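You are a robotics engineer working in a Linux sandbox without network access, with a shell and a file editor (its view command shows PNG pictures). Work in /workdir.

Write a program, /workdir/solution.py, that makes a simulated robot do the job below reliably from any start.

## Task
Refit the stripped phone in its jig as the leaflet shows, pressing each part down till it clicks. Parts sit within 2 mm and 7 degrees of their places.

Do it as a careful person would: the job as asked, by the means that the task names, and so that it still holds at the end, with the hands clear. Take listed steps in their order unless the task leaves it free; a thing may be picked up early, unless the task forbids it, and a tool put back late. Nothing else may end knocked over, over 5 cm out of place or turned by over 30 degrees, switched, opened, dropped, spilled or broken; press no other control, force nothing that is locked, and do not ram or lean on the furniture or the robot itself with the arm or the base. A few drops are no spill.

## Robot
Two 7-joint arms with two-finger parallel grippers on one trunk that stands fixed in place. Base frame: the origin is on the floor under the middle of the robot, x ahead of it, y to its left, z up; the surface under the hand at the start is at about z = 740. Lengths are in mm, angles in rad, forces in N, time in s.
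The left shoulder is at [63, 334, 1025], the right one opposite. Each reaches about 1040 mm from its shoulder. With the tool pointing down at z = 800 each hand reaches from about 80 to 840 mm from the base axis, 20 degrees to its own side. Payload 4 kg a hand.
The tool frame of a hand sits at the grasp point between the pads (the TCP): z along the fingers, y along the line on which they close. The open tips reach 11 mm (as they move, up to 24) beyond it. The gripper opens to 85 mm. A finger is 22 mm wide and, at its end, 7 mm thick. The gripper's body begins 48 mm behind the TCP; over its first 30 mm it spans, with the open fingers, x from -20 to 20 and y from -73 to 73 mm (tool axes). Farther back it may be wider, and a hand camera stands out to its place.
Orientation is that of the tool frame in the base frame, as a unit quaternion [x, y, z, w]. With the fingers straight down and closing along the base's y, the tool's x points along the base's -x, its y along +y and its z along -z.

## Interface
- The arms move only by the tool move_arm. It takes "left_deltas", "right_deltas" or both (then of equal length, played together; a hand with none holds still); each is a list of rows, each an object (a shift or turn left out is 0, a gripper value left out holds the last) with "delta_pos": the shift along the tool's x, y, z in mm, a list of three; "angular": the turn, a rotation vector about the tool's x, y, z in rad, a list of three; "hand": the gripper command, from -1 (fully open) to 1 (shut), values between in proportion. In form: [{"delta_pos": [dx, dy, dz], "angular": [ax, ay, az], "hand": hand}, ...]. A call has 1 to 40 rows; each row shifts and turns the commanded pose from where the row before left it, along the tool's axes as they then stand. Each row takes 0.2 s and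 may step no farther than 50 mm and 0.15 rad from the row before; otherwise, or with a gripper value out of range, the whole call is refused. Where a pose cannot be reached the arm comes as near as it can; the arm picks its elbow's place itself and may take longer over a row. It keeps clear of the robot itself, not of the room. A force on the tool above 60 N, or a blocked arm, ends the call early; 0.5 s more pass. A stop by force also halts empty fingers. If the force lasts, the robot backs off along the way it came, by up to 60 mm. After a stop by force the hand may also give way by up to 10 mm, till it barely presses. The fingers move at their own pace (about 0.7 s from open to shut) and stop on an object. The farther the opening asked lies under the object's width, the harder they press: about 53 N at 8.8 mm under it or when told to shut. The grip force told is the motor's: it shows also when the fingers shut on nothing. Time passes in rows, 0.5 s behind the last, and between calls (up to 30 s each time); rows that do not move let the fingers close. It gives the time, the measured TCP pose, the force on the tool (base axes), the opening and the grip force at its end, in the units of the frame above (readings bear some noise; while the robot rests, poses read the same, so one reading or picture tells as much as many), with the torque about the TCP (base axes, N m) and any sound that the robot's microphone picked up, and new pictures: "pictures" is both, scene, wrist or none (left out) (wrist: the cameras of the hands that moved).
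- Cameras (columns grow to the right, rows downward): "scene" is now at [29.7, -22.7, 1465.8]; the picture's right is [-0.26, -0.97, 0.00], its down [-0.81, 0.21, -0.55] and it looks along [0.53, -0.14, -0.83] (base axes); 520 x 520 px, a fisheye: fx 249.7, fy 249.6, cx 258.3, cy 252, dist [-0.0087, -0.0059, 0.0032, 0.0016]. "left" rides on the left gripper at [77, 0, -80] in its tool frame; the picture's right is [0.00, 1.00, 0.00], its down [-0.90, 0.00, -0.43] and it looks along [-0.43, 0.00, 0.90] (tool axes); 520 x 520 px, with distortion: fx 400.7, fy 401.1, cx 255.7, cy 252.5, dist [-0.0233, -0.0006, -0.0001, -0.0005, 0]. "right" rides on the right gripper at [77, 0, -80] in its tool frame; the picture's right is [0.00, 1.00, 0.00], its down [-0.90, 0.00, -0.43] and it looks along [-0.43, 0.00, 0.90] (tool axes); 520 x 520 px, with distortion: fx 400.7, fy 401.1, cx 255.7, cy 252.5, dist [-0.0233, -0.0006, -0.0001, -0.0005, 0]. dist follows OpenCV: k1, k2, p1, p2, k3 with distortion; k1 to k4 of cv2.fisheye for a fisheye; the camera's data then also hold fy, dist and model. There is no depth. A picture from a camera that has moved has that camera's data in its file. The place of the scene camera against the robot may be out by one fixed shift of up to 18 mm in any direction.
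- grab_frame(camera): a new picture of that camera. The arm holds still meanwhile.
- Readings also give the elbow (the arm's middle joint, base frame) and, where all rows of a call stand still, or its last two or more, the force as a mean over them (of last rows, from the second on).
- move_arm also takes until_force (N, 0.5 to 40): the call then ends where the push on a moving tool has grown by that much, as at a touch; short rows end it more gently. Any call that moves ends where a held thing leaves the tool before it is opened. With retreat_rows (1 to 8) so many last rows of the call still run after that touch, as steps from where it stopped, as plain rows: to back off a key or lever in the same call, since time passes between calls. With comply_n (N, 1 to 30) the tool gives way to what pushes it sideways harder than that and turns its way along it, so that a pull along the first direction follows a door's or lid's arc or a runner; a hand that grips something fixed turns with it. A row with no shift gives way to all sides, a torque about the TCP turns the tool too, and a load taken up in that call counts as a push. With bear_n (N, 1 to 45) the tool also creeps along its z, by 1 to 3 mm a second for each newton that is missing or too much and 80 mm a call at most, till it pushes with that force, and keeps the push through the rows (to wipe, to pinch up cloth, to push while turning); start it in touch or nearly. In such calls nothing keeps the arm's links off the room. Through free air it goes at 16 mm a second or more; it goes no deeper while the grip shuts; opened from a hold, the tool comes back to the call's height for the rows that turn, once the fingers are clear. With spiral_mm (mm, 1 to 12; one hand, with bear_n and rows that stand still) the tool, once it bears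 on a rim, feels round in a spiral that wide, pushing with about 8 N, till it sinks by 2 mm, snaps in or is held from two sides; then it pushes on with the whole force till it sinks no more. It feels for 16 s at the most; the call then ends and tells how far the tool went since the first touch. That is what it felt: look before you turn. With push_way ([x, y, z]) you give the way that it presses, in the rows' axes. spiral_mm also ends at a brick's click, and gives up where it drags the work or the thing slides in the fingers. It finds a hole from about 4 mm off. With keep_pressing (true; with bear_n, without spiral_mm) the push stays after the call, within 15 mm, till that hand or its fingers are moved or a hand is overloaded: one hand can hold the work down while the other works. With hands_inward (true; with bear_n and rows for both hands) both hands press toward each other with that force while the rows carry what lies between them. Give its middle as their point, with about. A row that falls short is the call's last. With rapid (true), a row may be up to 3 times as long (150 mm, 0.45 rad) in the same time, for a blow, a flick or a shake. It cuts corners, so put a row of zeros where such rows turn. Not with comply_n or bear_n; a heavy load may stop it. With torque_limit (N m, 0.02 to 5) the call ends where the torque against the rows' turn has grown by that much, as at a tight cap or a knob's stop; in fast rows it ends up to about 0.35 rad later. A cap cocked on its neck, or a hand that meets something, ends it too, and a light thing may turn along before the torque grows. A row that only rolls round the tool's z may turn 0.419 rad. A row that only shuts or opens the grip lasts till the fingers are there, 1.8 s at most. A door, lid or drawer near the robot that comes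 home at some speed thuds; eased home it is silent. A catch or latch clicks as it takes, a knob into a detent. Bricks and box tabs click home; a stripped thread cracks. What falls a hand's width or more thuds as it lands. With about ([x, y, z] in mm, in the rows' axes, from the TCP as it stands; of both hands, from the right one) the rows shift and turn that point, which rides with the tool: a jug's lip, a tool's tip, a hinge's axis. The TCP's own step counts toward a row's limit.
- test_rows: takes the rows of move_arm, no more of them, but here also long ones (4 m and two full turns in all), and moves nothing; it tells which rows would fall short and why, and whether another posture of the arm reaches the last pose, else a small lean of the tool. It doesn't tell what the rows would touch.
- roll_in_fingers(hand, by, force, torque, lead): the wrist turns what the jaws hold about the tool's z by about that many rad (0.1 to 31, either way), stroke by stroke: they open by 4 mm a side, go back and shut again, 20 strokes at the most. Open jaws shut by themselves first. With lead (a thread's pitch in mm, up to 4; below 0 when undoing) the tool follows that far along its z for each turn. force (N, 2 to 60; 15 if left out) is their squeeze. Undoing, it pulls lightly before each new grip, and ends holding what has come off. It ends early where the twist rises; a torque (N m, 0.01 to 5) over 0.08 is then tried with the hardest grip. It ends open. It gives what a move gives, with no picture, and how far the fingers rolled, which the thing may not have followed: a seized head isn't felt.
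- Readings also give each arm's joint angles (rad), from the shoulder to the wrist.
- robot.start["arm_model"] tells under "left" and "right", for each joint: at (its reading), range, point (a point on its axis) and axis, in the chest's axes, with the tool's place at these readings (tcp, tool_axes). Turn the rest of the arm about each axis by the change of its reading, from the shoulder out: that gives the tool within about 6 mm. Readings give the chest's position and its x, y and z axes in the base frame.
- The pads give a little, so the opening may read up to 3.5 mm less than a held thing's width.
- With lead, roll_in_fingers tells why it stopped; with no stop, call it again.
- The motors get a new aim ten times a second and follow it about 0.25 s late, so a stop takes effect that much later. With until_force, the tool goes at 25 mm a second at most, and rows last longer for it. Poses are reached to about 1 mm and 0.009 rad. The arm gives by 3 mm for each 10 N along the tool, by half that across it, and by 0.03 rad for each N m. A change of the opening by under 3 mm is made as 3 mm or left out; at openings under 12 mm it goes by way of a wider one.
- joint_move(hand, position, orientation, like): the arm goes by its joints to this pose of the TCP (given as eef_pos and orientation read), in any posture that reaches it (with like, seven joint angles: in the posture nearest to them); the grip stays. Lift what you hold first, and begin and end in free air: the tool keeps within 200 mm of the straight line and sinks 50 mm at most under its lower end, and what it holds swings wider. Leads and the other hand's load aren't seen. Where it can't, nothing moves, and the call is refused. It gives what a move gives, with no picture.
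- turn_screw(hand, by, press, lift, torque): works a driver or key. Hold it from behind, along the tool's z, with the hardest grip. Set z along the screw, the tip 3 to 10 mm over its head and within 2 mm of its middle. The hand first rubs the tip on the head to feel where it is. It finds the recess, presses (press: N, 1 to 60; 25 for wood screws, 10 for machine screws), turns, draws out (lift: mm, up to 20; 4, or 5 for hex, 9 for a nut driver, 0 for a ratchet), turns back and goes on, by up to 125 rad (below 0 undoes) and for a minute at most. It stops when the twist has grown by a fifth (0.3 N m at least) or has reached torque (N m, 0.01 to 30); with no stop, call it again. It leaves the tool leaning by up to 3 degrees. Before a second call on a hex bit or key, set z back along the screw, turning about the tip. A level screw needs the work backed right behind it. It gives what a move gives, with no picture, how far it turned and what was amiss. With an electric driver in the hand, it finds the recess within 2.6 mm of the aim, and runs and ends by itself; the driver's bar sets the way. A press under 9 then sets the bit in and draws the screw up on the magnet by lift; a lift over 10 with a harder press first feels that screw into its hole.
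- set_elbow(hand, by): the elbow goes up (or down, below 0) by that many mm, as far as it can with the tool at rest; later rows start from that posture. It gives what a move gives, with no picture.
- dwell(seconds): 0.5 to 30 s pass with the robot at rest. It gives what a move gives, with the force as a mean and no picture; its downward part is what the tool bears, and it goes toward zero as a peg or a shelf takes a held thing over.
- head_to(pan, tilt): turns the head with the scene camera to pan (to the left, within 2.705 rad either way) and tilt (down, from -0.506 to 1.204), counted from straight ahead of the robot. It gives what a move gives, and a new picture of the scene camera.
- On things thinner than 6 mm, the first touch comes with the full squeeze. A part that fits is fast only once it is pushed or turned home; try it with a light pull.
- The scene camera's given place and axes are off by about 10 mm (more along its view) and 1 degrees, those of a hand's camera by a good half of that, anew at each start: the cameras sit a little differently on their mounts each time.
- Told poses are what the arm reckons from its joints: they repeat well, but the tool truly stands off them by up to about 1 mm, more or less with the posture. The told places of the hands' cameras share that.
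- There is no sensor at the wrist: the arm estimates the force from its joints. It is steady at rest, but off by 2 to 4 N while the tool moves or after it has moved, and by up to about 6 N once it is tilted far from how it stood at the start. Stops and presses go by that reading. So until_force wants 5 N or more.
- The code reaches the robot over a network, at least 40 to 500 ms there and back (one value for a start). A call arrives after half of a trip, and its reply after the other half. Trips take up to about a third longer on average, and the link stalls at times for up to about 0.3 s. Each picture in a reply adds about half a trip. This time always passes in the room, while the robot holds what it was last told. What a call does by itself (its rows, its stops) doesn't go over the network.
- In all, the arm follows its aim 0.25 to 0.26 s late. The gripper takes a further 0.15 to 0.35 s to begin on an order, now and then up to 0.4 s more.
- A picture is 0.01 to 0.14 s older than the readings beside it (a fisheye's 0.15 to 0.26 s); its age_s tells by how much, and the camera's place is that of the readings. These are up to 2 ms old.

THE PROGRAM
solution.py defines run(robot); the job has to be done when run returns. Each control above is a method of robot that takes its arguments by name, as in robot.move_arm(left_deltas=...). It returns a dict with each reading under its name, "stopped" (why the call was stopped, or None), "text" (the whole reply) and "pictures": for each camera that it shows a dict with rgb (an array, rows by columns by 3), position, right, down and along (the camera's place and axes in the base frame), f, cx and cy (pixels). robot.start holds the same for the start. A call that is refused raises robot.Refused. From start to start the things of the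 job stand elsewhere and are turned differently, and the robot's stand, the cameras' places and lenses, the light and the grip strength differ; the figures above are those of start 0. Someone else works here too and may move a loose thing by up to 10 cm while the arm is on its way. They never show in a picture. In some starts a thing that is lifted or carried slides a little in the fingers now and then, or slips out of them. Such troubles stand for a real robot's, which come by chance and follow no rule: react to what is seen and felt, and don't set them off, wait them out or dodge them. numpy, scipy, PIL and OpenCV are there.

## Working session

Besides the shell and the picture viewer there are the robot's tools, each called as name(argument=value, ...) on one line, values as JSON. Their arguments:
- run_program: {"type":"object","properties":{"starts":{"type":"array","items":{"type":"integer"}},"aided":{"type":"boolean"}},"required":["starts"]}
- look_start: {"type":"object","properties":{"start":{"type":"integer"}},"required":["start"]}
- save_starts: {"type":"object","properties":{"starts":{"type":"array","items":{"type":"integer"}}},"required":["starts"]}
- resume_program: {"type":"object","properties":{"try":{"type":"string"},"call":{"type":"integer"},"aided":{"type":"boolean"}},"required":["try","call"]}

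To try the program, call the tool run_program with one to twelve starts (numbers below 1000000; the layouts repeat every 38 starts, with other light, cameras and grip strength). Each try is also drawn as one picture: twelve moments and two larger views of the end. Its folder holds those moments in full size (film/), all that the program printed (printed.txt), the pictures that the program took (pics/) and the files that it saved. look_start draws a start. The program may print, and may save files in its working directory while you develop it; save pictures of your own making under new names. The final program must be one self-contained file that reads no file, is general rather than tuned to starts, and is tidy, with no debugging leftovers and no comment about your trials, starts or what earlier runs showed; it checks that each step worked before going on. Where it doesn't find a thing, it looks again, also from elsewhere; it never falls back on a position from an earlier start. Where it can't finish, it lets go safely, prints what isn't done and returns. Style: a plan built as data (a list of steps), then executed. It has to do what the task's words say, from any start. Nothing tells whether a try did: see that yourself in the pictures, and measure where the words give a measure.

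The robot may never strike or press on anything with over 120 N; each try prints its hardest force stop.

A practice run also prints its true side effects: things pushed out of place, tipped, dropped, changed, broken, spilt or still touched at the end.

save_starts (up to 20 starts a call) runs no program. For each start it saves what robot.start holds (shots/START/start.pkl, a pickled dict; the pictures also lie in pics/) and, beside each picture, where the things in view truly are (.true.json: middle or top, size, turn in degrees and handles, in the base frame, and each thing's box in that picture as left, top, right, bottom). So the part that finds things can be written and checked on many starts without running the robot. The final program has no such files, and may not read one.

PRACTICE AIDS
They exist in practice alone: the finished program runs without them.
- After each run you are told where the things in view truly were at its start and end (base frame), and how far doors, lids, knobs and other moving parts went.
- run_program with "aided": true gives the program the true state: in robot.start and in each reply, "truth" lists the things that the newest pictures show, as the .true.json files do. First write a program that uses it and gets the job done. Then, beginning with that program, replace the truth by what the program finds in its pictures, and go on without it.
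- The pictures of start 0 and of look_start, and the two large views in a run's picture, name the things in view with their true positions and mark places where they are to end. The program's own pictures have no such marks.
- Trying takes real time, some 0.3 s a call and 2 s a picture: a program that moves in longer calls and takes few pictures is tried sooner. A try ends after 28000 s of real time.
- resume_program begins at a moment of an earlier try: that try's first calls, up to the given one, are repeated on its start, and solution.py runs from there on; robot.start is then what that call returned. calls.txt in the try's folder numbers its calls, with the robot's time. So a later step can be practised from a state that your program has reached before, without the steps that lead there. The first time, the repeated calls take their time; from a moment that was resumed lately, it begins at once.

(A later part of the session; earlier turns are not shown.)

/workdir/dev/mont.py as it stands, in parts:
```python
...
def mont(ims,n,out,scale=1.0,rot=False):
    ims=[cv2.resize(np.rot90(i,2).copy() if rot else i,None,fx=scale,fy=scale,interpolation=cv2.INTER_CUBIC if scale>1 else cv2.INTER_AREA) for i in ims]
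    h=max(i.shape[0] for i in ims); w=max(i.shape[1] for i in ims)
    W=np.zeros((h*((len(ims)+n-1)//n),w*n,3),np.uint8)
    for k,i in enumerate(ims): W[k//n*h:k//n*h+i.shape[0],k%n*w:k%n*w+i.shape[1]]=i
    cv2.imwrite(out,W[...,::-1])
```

```bash
cd /workdir; cat > dev/cal.py <<'EOF'
import numpy as np, cv2, pickle
from scipy.spatial.transform import Rotation as Rot
from scipy.optimize import least_squares
from scipy.sparse import lil_matrix
def camR(p): 
    M=np.c_[p['right'],p['down'],p['along']]; u,s,v=np.linalg.svd(M); return u@v
def pose(p,c=np.zeros(6)):
    R=camR(p); return R@Rot.from_rotvec(c[:3]).as_matrix(), np.array(p['position'])+R@c[3:6]
def proj(p,R,t,X):
    Y=(np.asarray(X,float)-t)@R; x=Y[...,0]/Y[...,2]; y=Y[...,1]/Y[...,2]
    k1,k2,p1,p2,k3=p['dist']; r=x*x+y*y; g=1+r*(k1+r*(k2+r*k3))
    return np.stack([p['f']*(x*g+2*p1*x*y+p2*(r+2*x*x))+p['cx'], p['fy']*(y*g+p1*(r+2*y*y)+2*p2*x*y)+p['cy']],-1)
def ortho(p,R,t,c,ex,ey,w,h,s):
    u=(np.arange(int(w*s))+.5)/s-w/2; v=h/2-(np.arange(int(h*s))+.5)/s
    X=np.array(c,float)+u[None,:,None]*np.array(ex)+v[:,None,None]*np.array(ey)
    m=proj(p,R,t,X).astype(np.float32)
    return cv2.remap(p['rgb'],m[...,0],m[...,1],cv2.INTER_CUBIC)
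EOF
cat > dev/c1.py <<'EOF'
import sys;sys.path.insert(0,'dev')
from cal import *; from mont import *
L=[p for p in pickle.load(open('runs/006_start8/log.pkl','rb')) if p['tag'].startswith('ph')]
sift=cv2.SIFT_create(contrastThreshold=0.02)
S=4;F=[]
z0=762
for p in L:
    R,t=pose(p); o=ortho(p,R,t,[626,45,z0],[0,-1,0],[1,0,0],180,100,S)
    k,d=sift.detectAndCompute(cv2.cvtColor(o,cv2.COLOR_RGB2GRAY),None)
    uv=np.array([q.pt for q in k]); X=np.c_[626+50-(uv[:,1]+.25)/S,45+90-(uv[:,0]+.25)/S,np.full(len(uv),z0)]
    F.append((X,d,proj(p,R,t,X),np.array([q.size for q in k])))
ref=7
obs=[];bf=cv2.BFMatcher()
for i,f in enumerate(F):
    if i==ref: continue
    D=np.linalg.norm(F[ref][1][:,None]-f[1][None],axis=2); D[np.linalg.norm(F[ref][0][:,None]-f[0][None],axis=2)>12]=1e9
    j=D.argmin(1); ok=(D.min(1)<220)&(D.min(1)<0.8*np.sort(D,1)[:,1])
    a=np.where(ok)[0]
    H,m=cv2.findHomography(F[ref][0][a,:2],f[0][j[a],:2],cv2.RANSAC,0.5)
    a=a[m[:,0]>0]; print(i,len(a),end='; ')
    obs+=[(k,i,*f[2][j[k]]) for k in a]
obs=np.array(obs); ids,cnt=np.unique(obs[:,0],return_counts=True); ids=ids[cnt>=3].astype(int)
obs=np.r_[obs[np.isin(obs[:,0],ids)],[(k,ref,*F[ref][2][k]) for k in ids]]
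pi=np.searchsorted(ids,obs[:,0]); vi=obs[:,1].astype(int); n=len(L)
def res(x):
    c=x[:6]; dv=x[6:6+6*n].reshape(n,6); X=x[6+6*n:].reshape(-1,3); r=np.zeros((len(obs),2))
    for i,p in enumerate(L):
        R,t=pose(p,c+dv[i]); r[vi==i]=proj(p,R,t,X[pi[vi==i]])-obs[vi==i,2:]
    return np.r_[r.ravel()/0.3,(dv/np.array([.001]*3+[.3]*3)).ravel()]
x0=np.r_[np.zeros(6+6*n),F[ref][0][ids].ravel()]
s=least_squares(res,x0,loss='soft_l1',x_scale=np.r_[np.tile([.002]*3+[1]*3,n+1),np.ones(3*len(ids))],max_nfev=30)
x=s.x; print('\n',x[:6],np.median(abs(s.fun[:2*len(obs)]))*.3); dv=x[6:6+6*n].reshape(n,6); print((dv*[1000,1000,1000,1,1,1]).round(2))
X=x[6+6*n:].reshape(-1,3); print(np.percentile(X[:,2],[10,25,50,75,90]))
pickle.dump([(p,*pose(p,x[:6]+dv[i])) for i,p in enumerate(L)],open('dev/ph8.pkl','wb')); np.save('dev/c8.npy',x[:6])
EOF
time python3 dev/c1.py
```

```text
0 35; 1 24; 2 33; 3 30; 4 23; 5 38; 6 77; 8 82; 9 65; 10 33; 11 29; 12 49; 13 62; 14 28; 15 32; 16 33; 17 52; 18 28; 19 24; 20 42; 21 43; 22 34; 23 38; 
 [ 2.93878226e-03  7.20693309e-04  3.52454883e-03 -3.28463205e+00
  2.55874322e+00  1.48659337e+00] 0.07195217996218162
[[-0.53  0.37  0.4   0.32  1.22  0.41]
 [-0.22 -0.45  0.18 -0.24  1.94  1.85]
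 [-0.7   0.63 -0.03  0.61  2.04  1.56]
 [-0.37  0.04  0.3   0.02  1.41  0.56]
 [-0.32  0.26  0.41  0.22  1.68  0.62]
 [-0.43  0.55 -0.06  0.51  2.27  1.02]
 [-0.64  0.19  0.12  1.23  0.82 -0.05]
 [ 0.49  0.77  0.02  0.78 -0.45 -0.91]
 [ 0.52  0.62 -0.35  0.97 -0.69 -0.41]
 [ 0.56  0.23  0.49  1.41 -1.23 -0.  ]
 [ 0.47  0.53 -0.72  1.24 -0.79 -0.02]
 [-0.11  0.35 -0.05  1.12  0.05  0.03]
 [-0.49  0.57  0.32  0.96  0.23  0.01]
 [ 0.65 -0.58  0.01 -0.19 -1.08 -1.03]
 [ 0.59 -0.37 -0.16 -1.48 -0.97 -1.21]
 [ 0.34 -0.2   0.18 -1.1  -2.26 -0.09]
 [ 0.33 -1.26  0.09 -1.35 -1.96 -0.  ]
 [ 0.45 -0.17  0.81 -2.2  -2.05 -0.13]
 [ 0.48 -0.14 -1.03 -1.76 -1.18 -0.69]
 [ 0.46 -0.57  0.07 -1.2  -1.03 -0.4 ]
 [-0.43 -0.48 -0.02 -2.23  0.29 -0.26]
 [-0.7  -0.34 -0.32 -2.29  1.4   0.07]
 [-0.26 -0.21 -1.1  -2.49  2.02  0.66]
 [ 0.01 -0.48  0.06 -2.4   0.97  0.2 ]]
[761.56954385 761.64385097 761.67708491 761.76997901 762.00247846]
real	0m27.581s
user	0m31.202s
sys	0m3.071s
```

```bash
cd /workdir; python3 - <<'EOF'
s=open('dev/c1.py').read()
s=s.replace("s=least_squares(res,x0,loss='soft_l1',x_scale=np.r_[np.tile([.002]*3+[1]*3,n+1),np.ones(3*len(ids))],max_nfev=30)","""x=x0.copy()
for it in range(7):
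    r=res(x); J=np.stack([(res(x+1e-5*e)-r)/1e-5 for e in np.eye(len(x))],1)
    w=np.ones(len(r)); 
    if it>1: w[:2*len(obs)]=1/np.sqrt(1+r[:2*len(obs)]**2)
    x=x-np.linalg.lstsq(J*w[:,None],r*w,rcond=None)[0]
class s: pass
s.x=x;s.fun=res(x)""")
open('dev/c1.py','w').write(s)
EOF
time python3 dev/c1.py
```

```text
0 35; 1 24; 2 33; 3 30; 4 23; 5 38; 6 77; 8 82; 9 65; 10 33; 11 29; 12 49; 13 62; 14 28; 15 32; 16 33; 17 52; 18 28; 19 24; 20 42; 21 43; 22 34; 23 38; 
 [ 3.03443559e-03  1.03945316e-03  1.83157564e-03 -3.91921133e+00
  2.12340579e+00  4.71227541e+00] 0.06452517077875086
[[ 0.94 -0.01  0.44  0.02 -0.46  0.07]
 [ 0.31 -0.47  0.05 -0.18 -0.13  0.31]
 [ 0.08 -0.13  0.22  0.01 -0.1   0.07]
 [ 0.26  0.14 -0.11  0.1  -0.19  0.06]
 [ 0.25 -0.1   0.16 -0.05 -0.13 -0.07]
 [-0.32 -0.18 -0.09 -0.17  0.19  0.01]
 [-0.2  -0.31 -0.03 -0.02  0.05 -0.03]
 [-0.03 -0.16 -0.33 -0.16 -0.07 -0.14]
 [ 0.03  0.09 -0.4  -0.1   0.02 -0.08]
 [-0.15  0.19  0.46  0.24  0.17  0.11]
 [-0.08  0.3  -0.33  0.2   0.06  0.03]
 [-0.14  0.16 -0.07  0.13  0.06 -0.05]
 [ 0.09  0.16 -0.06 -0.05 -0.1  -0.03]
 [-0.11 -0.29  0.13 -0.06  0.08  0.04]
 [-0.07  0.15  0.08  0.01  0.03 -0.14]
 [ 0.36  0.09  0.12 -0.02 -0.27  0.13]
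 [-0.1  -0.04  0.1   0.11  0.05  0.02]
 [-0.07 -0.1   0.78 -0.16  0.04 -0.04]
 [ 0.07  0.38 -0.49  0.21 -0.04 -0.15]
 [ 0.07 -0.08 -0.03 -0.04 -0.02 -0.01]
 [-0.43  0.42 -0.07  0.19  0.22  0.  ]
 [-0.36  0.08 -0.07 -0.    0.18  0.01]
 [-0.38  0.07 -0.8  -0.1   0.32 -0.06]
 [-0.01 -0.35  0.33 -0.11  0.04 -0.06]]
[759.55813661 759.63733728 759.68890905 759.77377728 759.93949727]
real	0m11.335s
user	0m10.364s
sys	0m2.609s
```

```bash
cd /workdir; cat > dev/c2.py <<'EOF'
import sys;sys.path.insert(0,'dev')
from cal import *; from mont import *
V=pickle.load(open('dev/ph8.pkl','rb'))
S=11
def grid(o,w,h,S,cu=0,cv=0,st=10):
    o=o.copy()
    for u in range(-200,200,st):
        x=int((u-cu+w/2)*S)
        if 0<=x<o.shape[1]: cv2.line(o,(x,0),(x,8),(0,255,255),1); cv2.putText(o,str(u),(x-8,20),0,.4,(0,255,255)); 
        y=int((h/2-u+cv)*S)
        if 0<=y<o.shape[0]: cv2.line(o,(0,y),(8,y),(0,255,255),1); cv2.putText(o,str(u),(10,y+4),0,.4,(0,255,255))
    return o
if __name__=='__main__':
  os=[ortho(p,R,t,[626,45,759.7],[0,-1,0],[1,0,0],176,92,S).astype(np.float32) for p,R,t in V]
  A=np.array(os); A[(A.sum(3)<130)]=np.nan
  m=np.nan_to_num(np.nanmedian(A,0)).astype(np.uint8)
  cv2.imwrite('/tmp/a.png',grid(m,176,92,S)[...,::-1])
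EOF
python3 dev/c2.py 2>/dev/null
```

```text
(no output)
```

View /tmp/a.png

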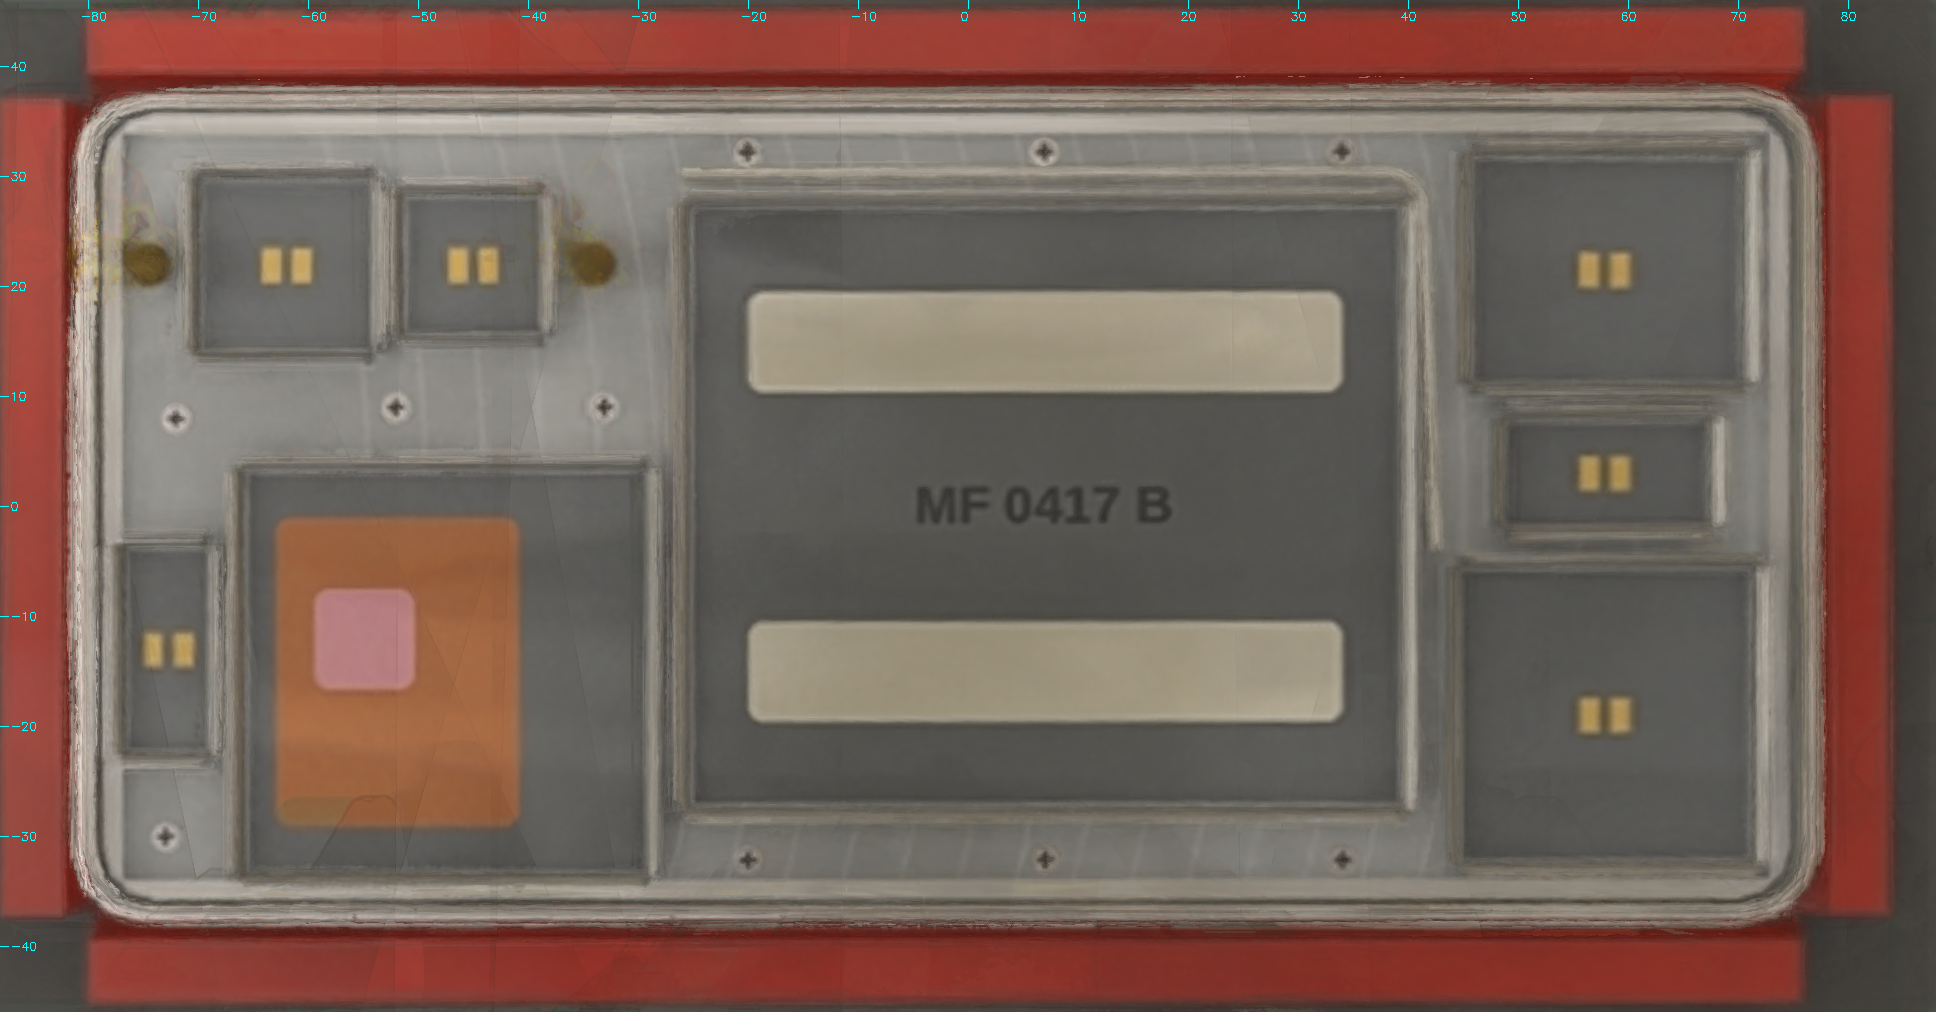

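```bash
cd /workdir; cat > dev/c3.py <<'EOF'
import sys;sys.path.insert(0,'dev')
from cal import *; from mont import *
from c2 import grid
V=pickle.load(open('dev/ph8.pkl','rb'))
out=[]
for i,cu,cv in [(2,-55,15),(11,55,5),(18,-55,15),(23,55,5)]:
    p,R,t=V[i]; print(i,'cam rel',47.1-t[1],t[0]-626,t[2]-759.7)
    out.append(grid(ortho(p,R,t,[626+cv,47.1-cu,759.7],[0,-1,0],[1,0,0],60,50,15),60,50,15,cu,cv,5))
mont(out,2,'/tmp/a.png')
L=pickle.load(open('runs/006_start8/log.pkl','rb'))
mont([p['rgb'] for p in L if p['tag'] in('hand-0.2','hand0.5','hand1')][:3],3,'/tmp/b.png',1.2)
EOF
python3 dev/c3.py; grep '^hand' runs/006_start8/printed.txt | sed 's/\[.*op/op/'
```

```text
2 cam rel -34.50285375463205 -95.85872117176223 111.45168189881315
11 cam rel 5.2647090600089115 -3.8833188168244988 112.31349612352722
18 cam rel -48.19471598919042 52.24682419293822 117.17305889970078
23 cam rel 92.89891566278993 4.692805378568437 115.73985073867925
hand-1 op 85.1 t 19.2 None
hand-0.6 op 68.1 t 20.7 None
hand-0.2 op 51.3 t 22.3 None
hand0.2 op 34.0 t 23.9 None
hand0.5 op 21.2 t 25.4 None
hand0.7 op 13.1 t 26.8 None
hand0.8 op 8.5 t 28.0 None
hand0.9 op 5.3 t 30.1 None
hand1 op 0.0 t 31.6 None
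hand0.5 op 20.7 t 33.0 None
hand-1 op 85.1 t 35.0 None
```

View /tmp/a.png

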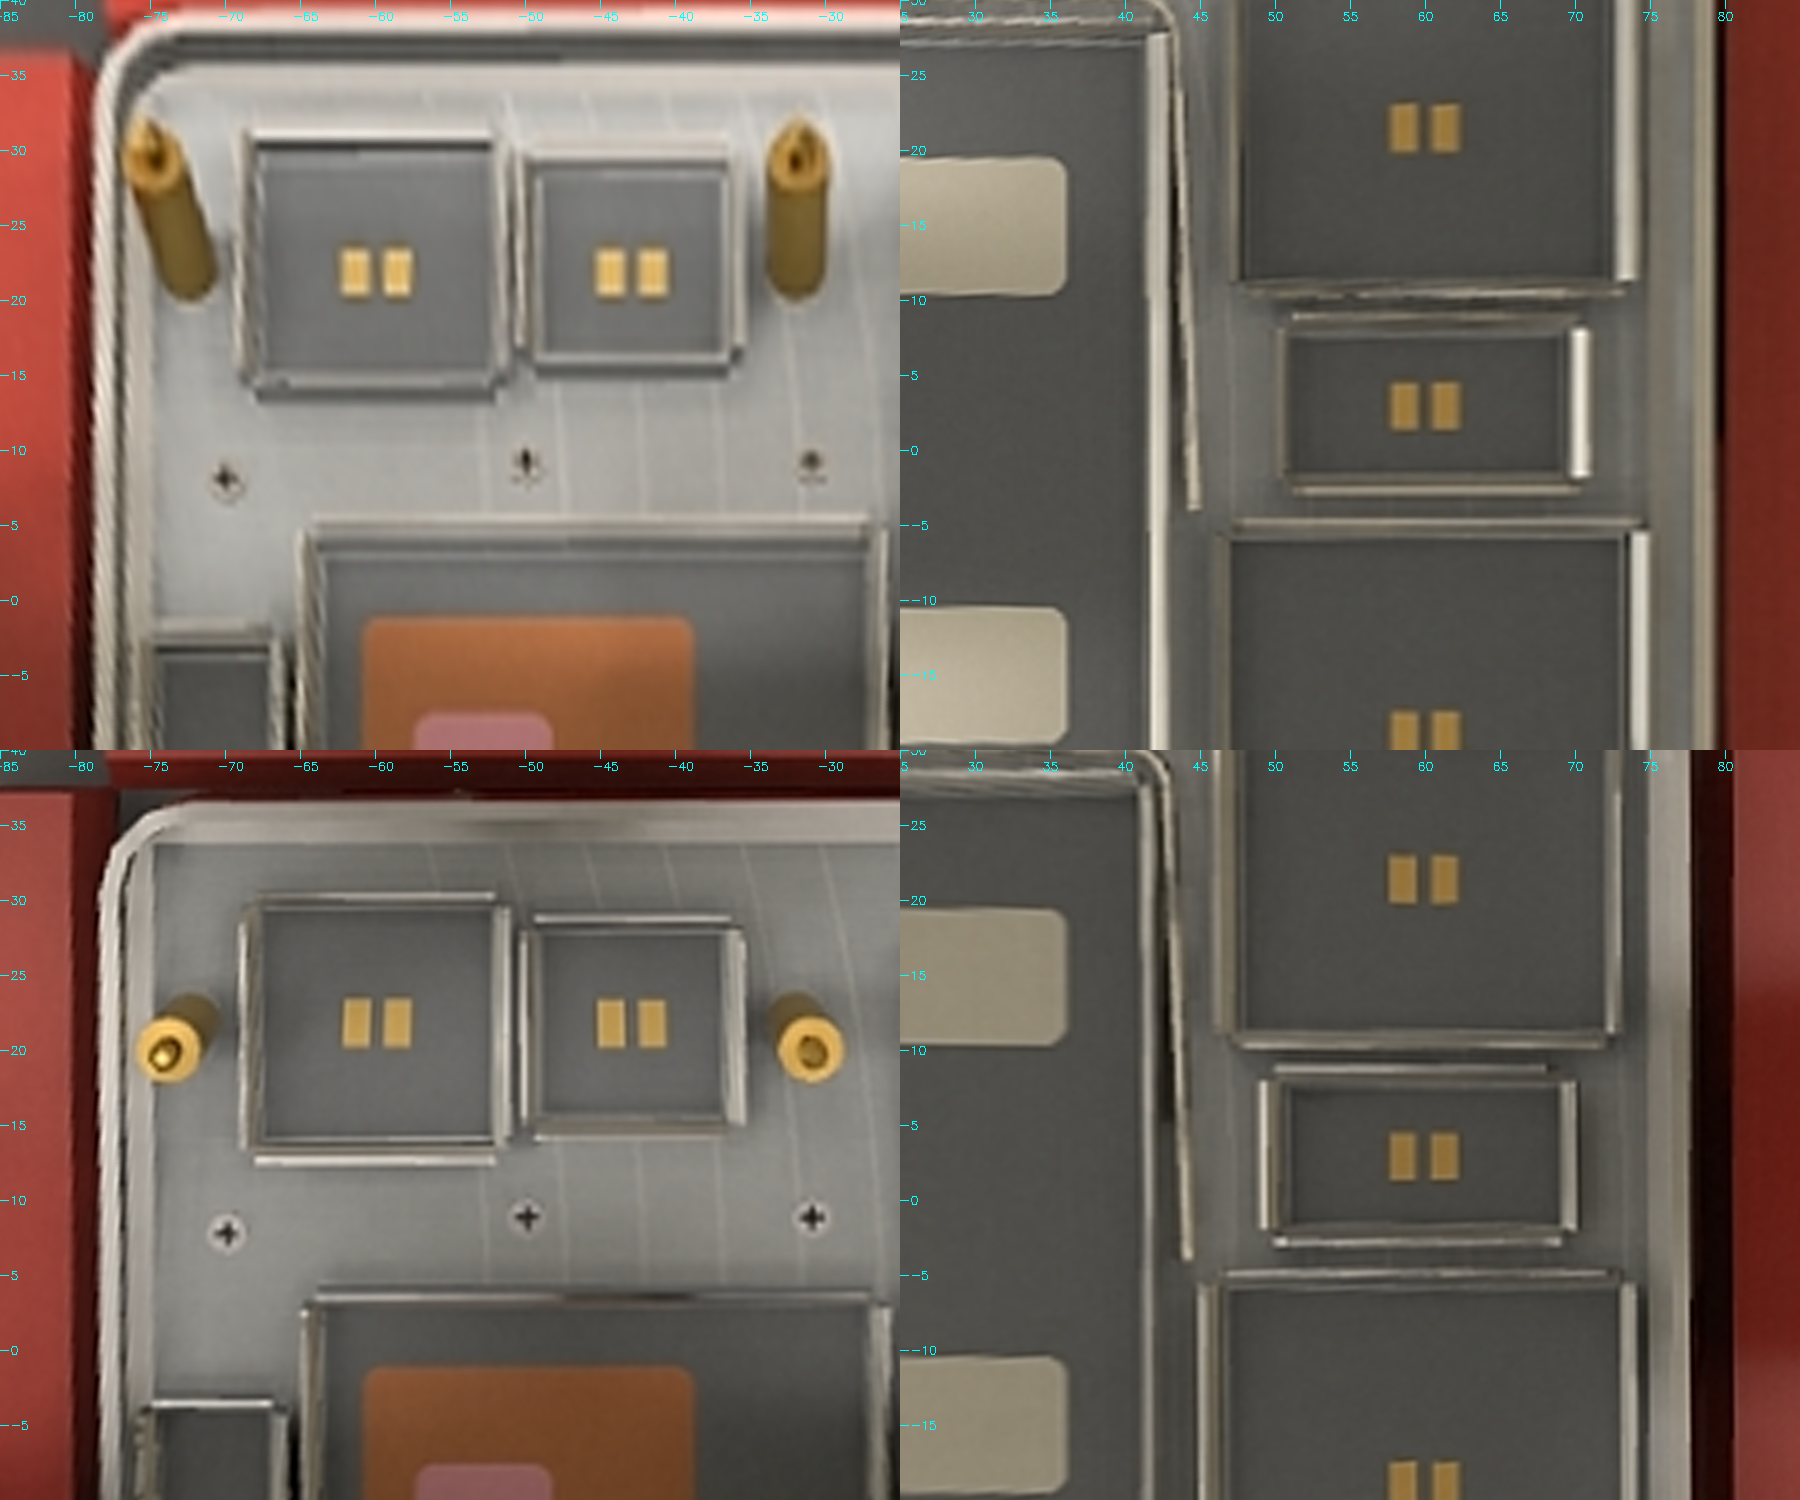

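View /tmp/b.png

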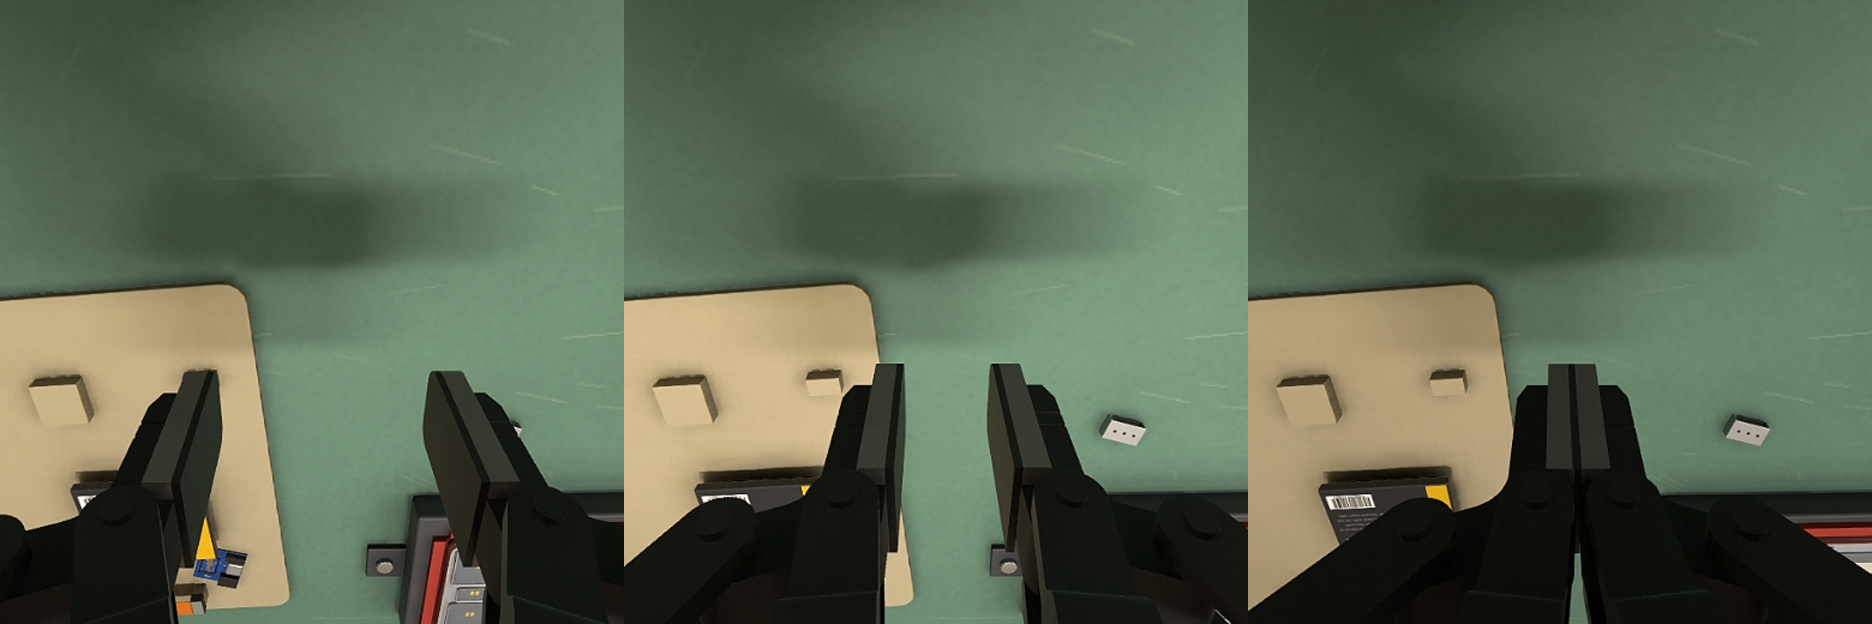

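```bash
cd /workdir; python3 - <<'EOF'
import cv2,numpy as np
for s in range(40):
    o=[]
    for c in('left','right'):
        im=cv2.imread(f'shots/{s}/pics/000_{c}.png'); g=cv2.cvtColor(im,6).astype(np.float32)
        gm=np.hypot(cv2.Sobel(g,5,1,0),cv2.Sobel(g,5,0,1)); gb=cv2.GaussianBlur(g,(0,0),1.5); gm2=np.hypot(cv2.Sobel(gb,5,1,0),cv2.Sobel(gb,5,0,1))
        m=gm2>np.percentile(gm2,99)
        n=np.median(abs(g-cv2.blur(g,(3,3)))[:100])
        hsv=cv2.cvtColor(im,cv2.COLOR_BGR2HSV); k=(hsv[...,0]>45)&(hsv[...,0]<95)&(hsv[...,2]>60)
        o.append('%.2f n%.1f %s'%((gm[m]/gm2[m]).mean(),n,np.median(im[k],0)[::-1].astype(int)))
    print(s,*o,end=' | ' if s%2==0 else '\n')
EOF
```

```text
0 1.52 n0.9 [ 86 109  94] 1.69 n1.2 [ 90 120 106] | 1 1.76 n1.1 [114 144 122] 1.50 n0.7 [127 160 138]
2 1.88 n1.2 [ 77 103  93] 1.85 n0.7 [66 90 81] | 3 1.72 n0.8 [ 92 128 125] 1.65 n1.0 [ 84 113 105]
4 1.77 n1.1 [ 80 103  89] 1.53 n0.4 [ 81 106  91] | 5 1.67 n0.8 [ 89 133 127] 1.67 n0.9 [ 93 124 110]
6 1.64 n0.8 [ 98 135 119] 1.56 n0.4 [ 91 120 104] | 7 1.59 n0.9 [129 181 168] 1.48 n1.1 [115 155 137]
8 1.74 n0.7 [103 135 114] 1.89 n0.4 [104 130 105] | 9 1.58 n0.6 [106 140 123] 1.60 n0.4 [109 138 117]
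10 1.89 n1.2 [137 167 138] 1.48 n0.4 [111 140 115] | 11 1.75 n0.6 [100 132 117] 1.62 n0.6 [ 87 115 103]
12 1.95 n0.9 [104 141 126] 1.64 n0.4 [ 91 123 110] | 13 1.50 n0.4 [ 99 128 110] 1.51 n0.4 [104 137 118]
14 1.87 n0.4 [ 92 127 117] 1.76 n0.9 [ 84 119 109] | 15 1.64 n0.9 [100 130 108] 1.60 n0.4 [ 83 101  85]
16 1.78 n0.6 [ 86 110  98] 1.91 n0.7 [ 79 106  93] | 17 1.66 n0.7 [ 78 104  95] 1.86 n0.4 [ 79 107  99]
18 1.72 n0.8 [ 96 133 117] 1.60 n1.2 [ 92 123 103] | 19 1.81 n0.8 [ 93 119  94] 1.46 n1.1 [ 92 121 101]
20 1.82 n0.9 [ 99 132 115] 1.59 n0.9 [ 83 110  95] | 21 1.71 n0.7 [ 91 121 108] 1.60 n0.8 [ 92 120 107]
22 1.66 n0.6 [ 95 137 126] 1.71 n0.9 [113 152 138] | 23 1.78 n0.4 [ 91 121 107] 1.93 n0.4 [ 92 124 111]
24 1.73 n0.4 [ 89 119 104] 1.77 n0.7 [ 79 112 101] | 25 1.68 n1.0 [139 175 158] 1.85 n0.7 [102 138 127]
26 1.69 n0.7 [104 137 111] 1.65 n1.2 [ 97 119  97] | 27 1.58 n0.9 [ 91 114  93] 1.83 n1.0 [102 124 102]
28 1.75 n0.6 [108 139 120] 1.59 n0.9 [ 95 128 111] | 29 1.63 n0.6 [109 142 122] 1.45 n0.4 [ 97 126 108]
30 1.73 n0.9 [115 154 145] 1.64 n0.9 [100 134 126] | 31 1.55 n1.1 [ 94 122 110] 1.66 n0.7 [ 93 118 105]
32 1.62 n0.7 [ 87 118 105] 1.50 n0.4 [ 86 115 103] | 33 1.60 n1.1 [138 182 172] 1.82 n0.8 [ 90 119 110]
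34 1.49 n0.9 [ 92 121 102] 1.73 n1.1 [ 84 112  94] | 35 1.70 n0.7 [104 129 111] 1.72 n0.4 [ 99 128 110]
36 1.89 n1.1 [ 93 124 106] 1.69 n0.4 [ 81 108  92] | 37 1.61 n0.9 [106 137 122] 1.66 n0.7 [102 124 106]
38 1.70 n0.9 [ 89 124 109] 1.69 n0.9 [110 147 129] | 39 1.58 n0.7 [112 149 134] 1.80 n0.7 [105 135 116]
```

```bash
cd /workdir; cat > dev/base.py <<'EOF'
import math, pickle
import numpy as np, cv2
from scipy.spatial.transform import Rotation as Rot
def rot(v): return Rot.from_rotvec(np.array(v,float)).as_matrix()
def pointing(yaw, lean=(0,0)): return rot([lean[0],lean[1],0]) @ rot([0,0,yaw]) @ np.diag([-1.,1.,-1.])
def split(R):
    a=np.cross([0,0,-1.],R[:,2]); n=np.linalg.norm(a); lean=a/max(n,1e-9)*math.atan2(n,-R[2,2])
    Y=rot(-lean)@R; return math.atan2(-Y[1,0],-Y[0,0]),lean[:2]
class Arm:
    def __init__(s, robot, side, log):
        s.robot, s.side, s.log = robot, side, log
        s.r = robot.start; s.aim=(s.pos,s.R); s.sh=np.array([60,330 if side=='left' else -330,1025.])
    @property
    def pos(s): return np.array(s.r[s.side+'_eef_pos'], float)
    @property
    def R(s): return Rot.from_quat(s.r[s.side+'_orientation']).as_matrix()
    def j7(s,p,R):
        w=p-310*R[:,2]-s.sh; return (split(R)[0]-math.atan2(w[1],w[0]))%(2*math.pi)-math.pi
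    def reach(s,p,R): return np.linalg.norm(p-310*R[:,2]-s.sh)
    def rows(s, pos, R, step=45., turn=0.14):
        p0,R0=s.aim; y0,l0=split(R0); y1,l1=split(R); pos=np.array(pos,float)
        want=s.j7(pos,R)-s.r[s.side+'_joint angles'][6]
        dy=y1-y0; dy+=2*math.pi*round((want-dy)/(2*math.pi))
        if abs((y1-y0+math.pi)%(2*math.pi)-math.pi)<0.05 and np.linalg.norm(pos-p0)<150: dy=(y1-y0+math.pi)%(2*math.pi)-math.pi
        n=max(1,math.ceil(np.linalg.norm(pos-p0)/step),math.ceil(math.hypot(dy,np.linalg.norm(l1-l0))/turn))
        out=[];pp,Rp=p0,R0
        for i in range(1,n+1):
            t=i/n; p=p0+(pos-p0)*t; Ri=pointing(y0+dy*t,l0+(l1-l0)*t)
            out.append(dict(delta_pos=(Rp.T@(p-pp)).tolist(),angular=Rot.from_matrix(Rp.T@Ri).as_rotvec().tolist())); pp,Rp=p,Ri
        s.aim=(pos,R); return out
    def play(s, rows, **kw):
        while rows:
            s.r = s.robot.move_arm(**{s.side+'_deltas': rows[:40]}, **kw); rows=rows[40:]
            if s.r['stopped'] or 'out of reach' in s.r['text']:
                s.aim=(s.pos,s.R); 
                if 'until_force' not in kw: print('STOP',s.r['stopped'],[l for l in s.r['text'].split('\n') if 'reach' in l])
                break
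        return s.r
    def go(s, pos, R=None, step=45., turn=0.14, hand=None, **kw):
        rows=s.rows(pos, s.aim[1] if R is None else R, step, turn)
        if hand is not None: rows[0]['hand']=hand
        return s.play(rows, **kw)
    def grip(s,w): return s.play([{'hand':float(np.clip(1-w/42.5,-1,1))}])
    def snap(s, tag=None):
        r = s.robot.grab_frame(camera=s.side)
        p = dict(r['pictures'][s.side]); p['tcp'] = s.pos; p['R'] = s.R; p['tag'] = tag; p['side']=s.side; p['truth']=r.get('truth'); p['opening']=s.r[s.side+'_opening']
        s.log.append(p)
        return p
    def look(s, target, dist, R, tag=None, **kw):
        cam = np.array([77., 0, -80]); al = np.array([-0.43, 0, 0.903])
        pos = np.array(target, float) - R @ (cam + al*dist)
        if s.reach(pos,R)>728 or abs(s.j7(pos,R))>2.75: print('skip',tag); return
        rows=s.rows(pos,R); s.play(rows+[{}]*2)
        return s.snap(tag)
    def st(A,tag):
        r=A.r;s=A.side
        print(tag,A.pos,'err',(A.pos-A.aim[0]).round(1),(Rot.from_matrix(A.R@A.aim[1].T).as_rotvec()*1000).round(0),'e',r[s+'_elbow'],'j7',r[s+'_joint angles'][6],'F',r[s+'_contact_force'],'op',r[s+'_opening'],r[s+'_grip_force'],'t',r['time'],(r['stopped'] or '')[:150],[l for l in r['text'].split('\n') if ('sound' in l or 'click' in l or 'heard' in l)])
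EOF
cat > dev/e4.py <<'EOF'
def run(robot):
    log=[]
    R=Arm(robot,'right',log); L=Arm(robot,'left',log)
    T={t['name']:t for t in robot.start['truth']}
    rng=np.random.default_rng(0)
    L.go([400,400,950],pointing(1.57)); R.go([450,-150,880],pointing(-1.57)); R.st('a')
    for step in (1,2.5,5):
      for k in range(5):
        p=np.array([560,-50,830])+rng.uniform(-20,20,3)
        R.play(R.rows(p+[0,0,5],pointing(-1.57+rng.uniform(-.1,.1)))+R.rows(p,R.aim[1],step)+[{}]*2); R.st(f'step{step}')
    for A,names,park in ((R,['buzzer motor','charging board','speaker box','flat battery pack','ribbon link'],[400,-380,950]),(L,['large camera','small camera','earpiece','camera clamp','main board','plug guard'],[400,380,950])):
        ph=np.array(T['stripped phone']['centre'])
        A.go(A.aim[0]*[1,1,0]+[0,0,880]); 
        A.go([*ph[:2],860],pointing(1.57))
        for y,pit,d in ((1.57,0,185),(2.6,-0.3,150),(3.6,0.0,140),(4.71,0.2,160)):
            A.look(ph,d,pointing(y)@rot([0,-pit,0]),'phone')
        for n in names:
            c=np.array(T[n]['centre']); big=T[n]['size'][0]>60
            A.go(A.aim[0]*[1,1,0]+[0,0,830]); A.go([*c[:2],830])
            y0=math.radians(T[n]['yaw']); vs=[(y0+k*math.pi/2+(0.5 if k%2 else 0),(0.3,-0.25,0.45,-0.25)[k]) for k in range(4)]
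            vs.sort(key=lambda v:A.j7(c,pointing(v[0])))
            for y,pit in vs:
                if c[0]>700 and math.cos(y)<0: pit=min(pit,0)
                A.look(c,150 if big else 135,pointing(y)@rot([0,-pit,0]),n)
            A.st(n)
        for n in (['beige module board'] if A is R else ['grey module board']):
            c=np.array(T[n]['centre']); A.go(A.aim[0]*[1,1,0]+[0,0,900])
            for y in (1.57,3.14,4.71): A.look(c,260,pointing(y),n)
        A.go(park,pointing(1.57 if A is L else -1.57))
    # one hand seen by the other
    for y in (math.pi/2,math.pi):
        L.go([450,100,850],pointing(y))
        for w in (85,40,12):
            L.grip(w)
            p=R.look([450,100,880],260,pointing(math.pi/2)@rot([0,-0.9,0]),f'hand{w}'); 
            if p: p['other']=(L.pos,L.R,L.r['left_opening'])
    pickle.dump(log,open('log.pkl','wb'))
EOF
cat dev/base.py dev/e4.py > solution.py
```

```text
(no output)
```

run_program(starts=[23], aided=true)

```text
start 23: the program ran to its end; ended at 222 s after 165 calls; force stops 0; side effects: none; picture: runs/007_start23/film.png
truly, at the start (base frame, mm): large camera middle [686.0, 171.0, 755.0], turned -89.0 degrees; small camera middle [729.0, 0.0, 743.0], turned -73.0 degrees; earpiece middle [436.0, 259.0, 742.0], turned -46.0 degrees; camera clamp middle [624.0, 275.0, 755.0], turned -89.0 degrees; main board middle [539.0, 410.0, 742.0], turned -10.0 degrees; plug guard middle [509.0, 206.0, 743.0], turned -115.0 degrees; buzzer motor middle [737.0, -195.0, 742.0], turned -113.0 degrees; charging board middle [616.0, -305.0, 747.0], turned -133.0 degrees; speaker box middle [531.0, -296.0, 755.0], turned -105.0 degrees; flat battery pack middle [626.0, -223.0, 754.0], turned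 -105.0 degrees; ribbon link middle [683.0, -269.0, 754.0], turned -105.0 degrees; grey module board middle [630.0, 230.0, 746.0], turned -89.0 degrees; stripped phone middle [626.0, -5.0, 762.0], turned -90.0 degrees; beige module board middle [601.0, -247.0, 746.0], turned -105.0 degrees; refit leaflet middle [906.0, 102.0, 873.0], turned -85.0 degrees
truly, at the end (base frame, mm): large camera middle [686.0, 171.0, 755.0], turned -89.0 degrees; earpiece middle [436.0, 259.0, 742.0], turned -46.0 degrees; camera clamp middle [624.0, 275.0, 755.0], turned -89.0 degrees; main board middle [539.0, 410.0, 742.0], turned -10.0 degrees; plug guard middle [509.0, 206.0, 743.0], turned -115.0 degrees; flat battery pack middle [626.0, -223.0, 754.0], turned -105.0 degrees; grey module board middle [630.0, 230.0, 746.0], turned -89.0 degrees; stripped phone middle [626.0, -5.0, 762.0], turned -90.0 degrees; beige module board middle [601.0, -247.0, 746.0], turned -105.0 degrees
f reach, approached as far as the arm can: row 1 (row 1: joint 7 at its end (1 is at the shoulder); short by 7.0 mm and 0.14 rad)']
STOP None ['left hand out of reach, approached as far as the arm can: row 1 (row 1: joint 7 at its end (1 is at the shoulder); short by 8.0 mm and 0.14 rad)']
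STOP None ['left hand out of reach, approached as far as the arm can: row 1 (row 1: joint 7 at its end (1 is at the shoulder); short by 24.0 mm and 0.122 rad)']
main board [545.2 408.5 787.7] err [ 0.6 -0.5  0.1] [ 0.  2. -2.] e [293.1, 679.1, 997.1] j7 2.351 F [0.5, -0.8, 1.0] op 85.3 0.1 t 187.0  []
STOP None ['left hand out of reach, approached as far as the arm can: row 7 (row 7: joint 7 at its end (1 is at the shoulder); short by 5.0 mm and 0.14 rad)']
skip plug guard
STOP None ['left hand out of reach, approached as far as the arm can: row 1 (row 1: joint 7 at its end (1 is at the shoulder); short by 6.0 mm and 0.14 rad)']
STOP None ['left hand out of reach, approached as far as the arm can: row 1 (row 1: joint 7 at its end (1 is at the shoulder); short by 12.0 mm and 0.14 rad)']
STOP None ['left hand out of reach, approached as far as the arm can: row 1 (row 1: joint 7 at its end (1 is at the shoulder); short by 19.0 mm and 0.122 rad)']
plug guard [539.1 380.  829.6] err [0. 0. 0.] [0. 0. 0.] e [301.0, 670.1, 1085.9] j7 3.06 F [0.1, -0.2, 0.4] op 85.3 0.1 t 193.4  []
STOP None ['left hand out of reach, approached as far as the arm can: row 1 (row 1: joint 7 at its end (1 is at the shoulder); short by 24.0 mm and 0.0 rad)']
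STOP None ['left hand out of reach, approached as far as the arm can: row 1 (row 1: joint 7 at its end (1 is at the shoulder); short by 8.0 mm and 0.14 rad)']
STOP None ['left hand out of reach, approached as far as the arm can: row 1 (row 1: joint 7 at its end (1 is at the shoulder); short by 13.0 mm and 0.14 rad)']
STOP None ['left hand out of reach, approached as far as the arm can: row 1 (row 1: joint 7 at its end (1 is at the shoulder); short by 31.0 mm and 0.122 rad)']
STOP None ['left hand out of reach, approached as far as the arm can: row 1 (row 1: joint 7 at its end (1 is at the shoulder); short by 7.0 mm and 0.14 rad)']
STOP None ['left hand out of reach, approached as far as the arm can: row 1 (row 1: joint 7 at its end (1 is at the shoulder); short by 11.0 mm and 0.14 rad)']
STOP None ['left hand out of reach, approached as far as the arm can: row 1 (row 1: joint 7 at its end (1 is at the shoulder); short by 17.0 mm and 0.14 rad)']
```

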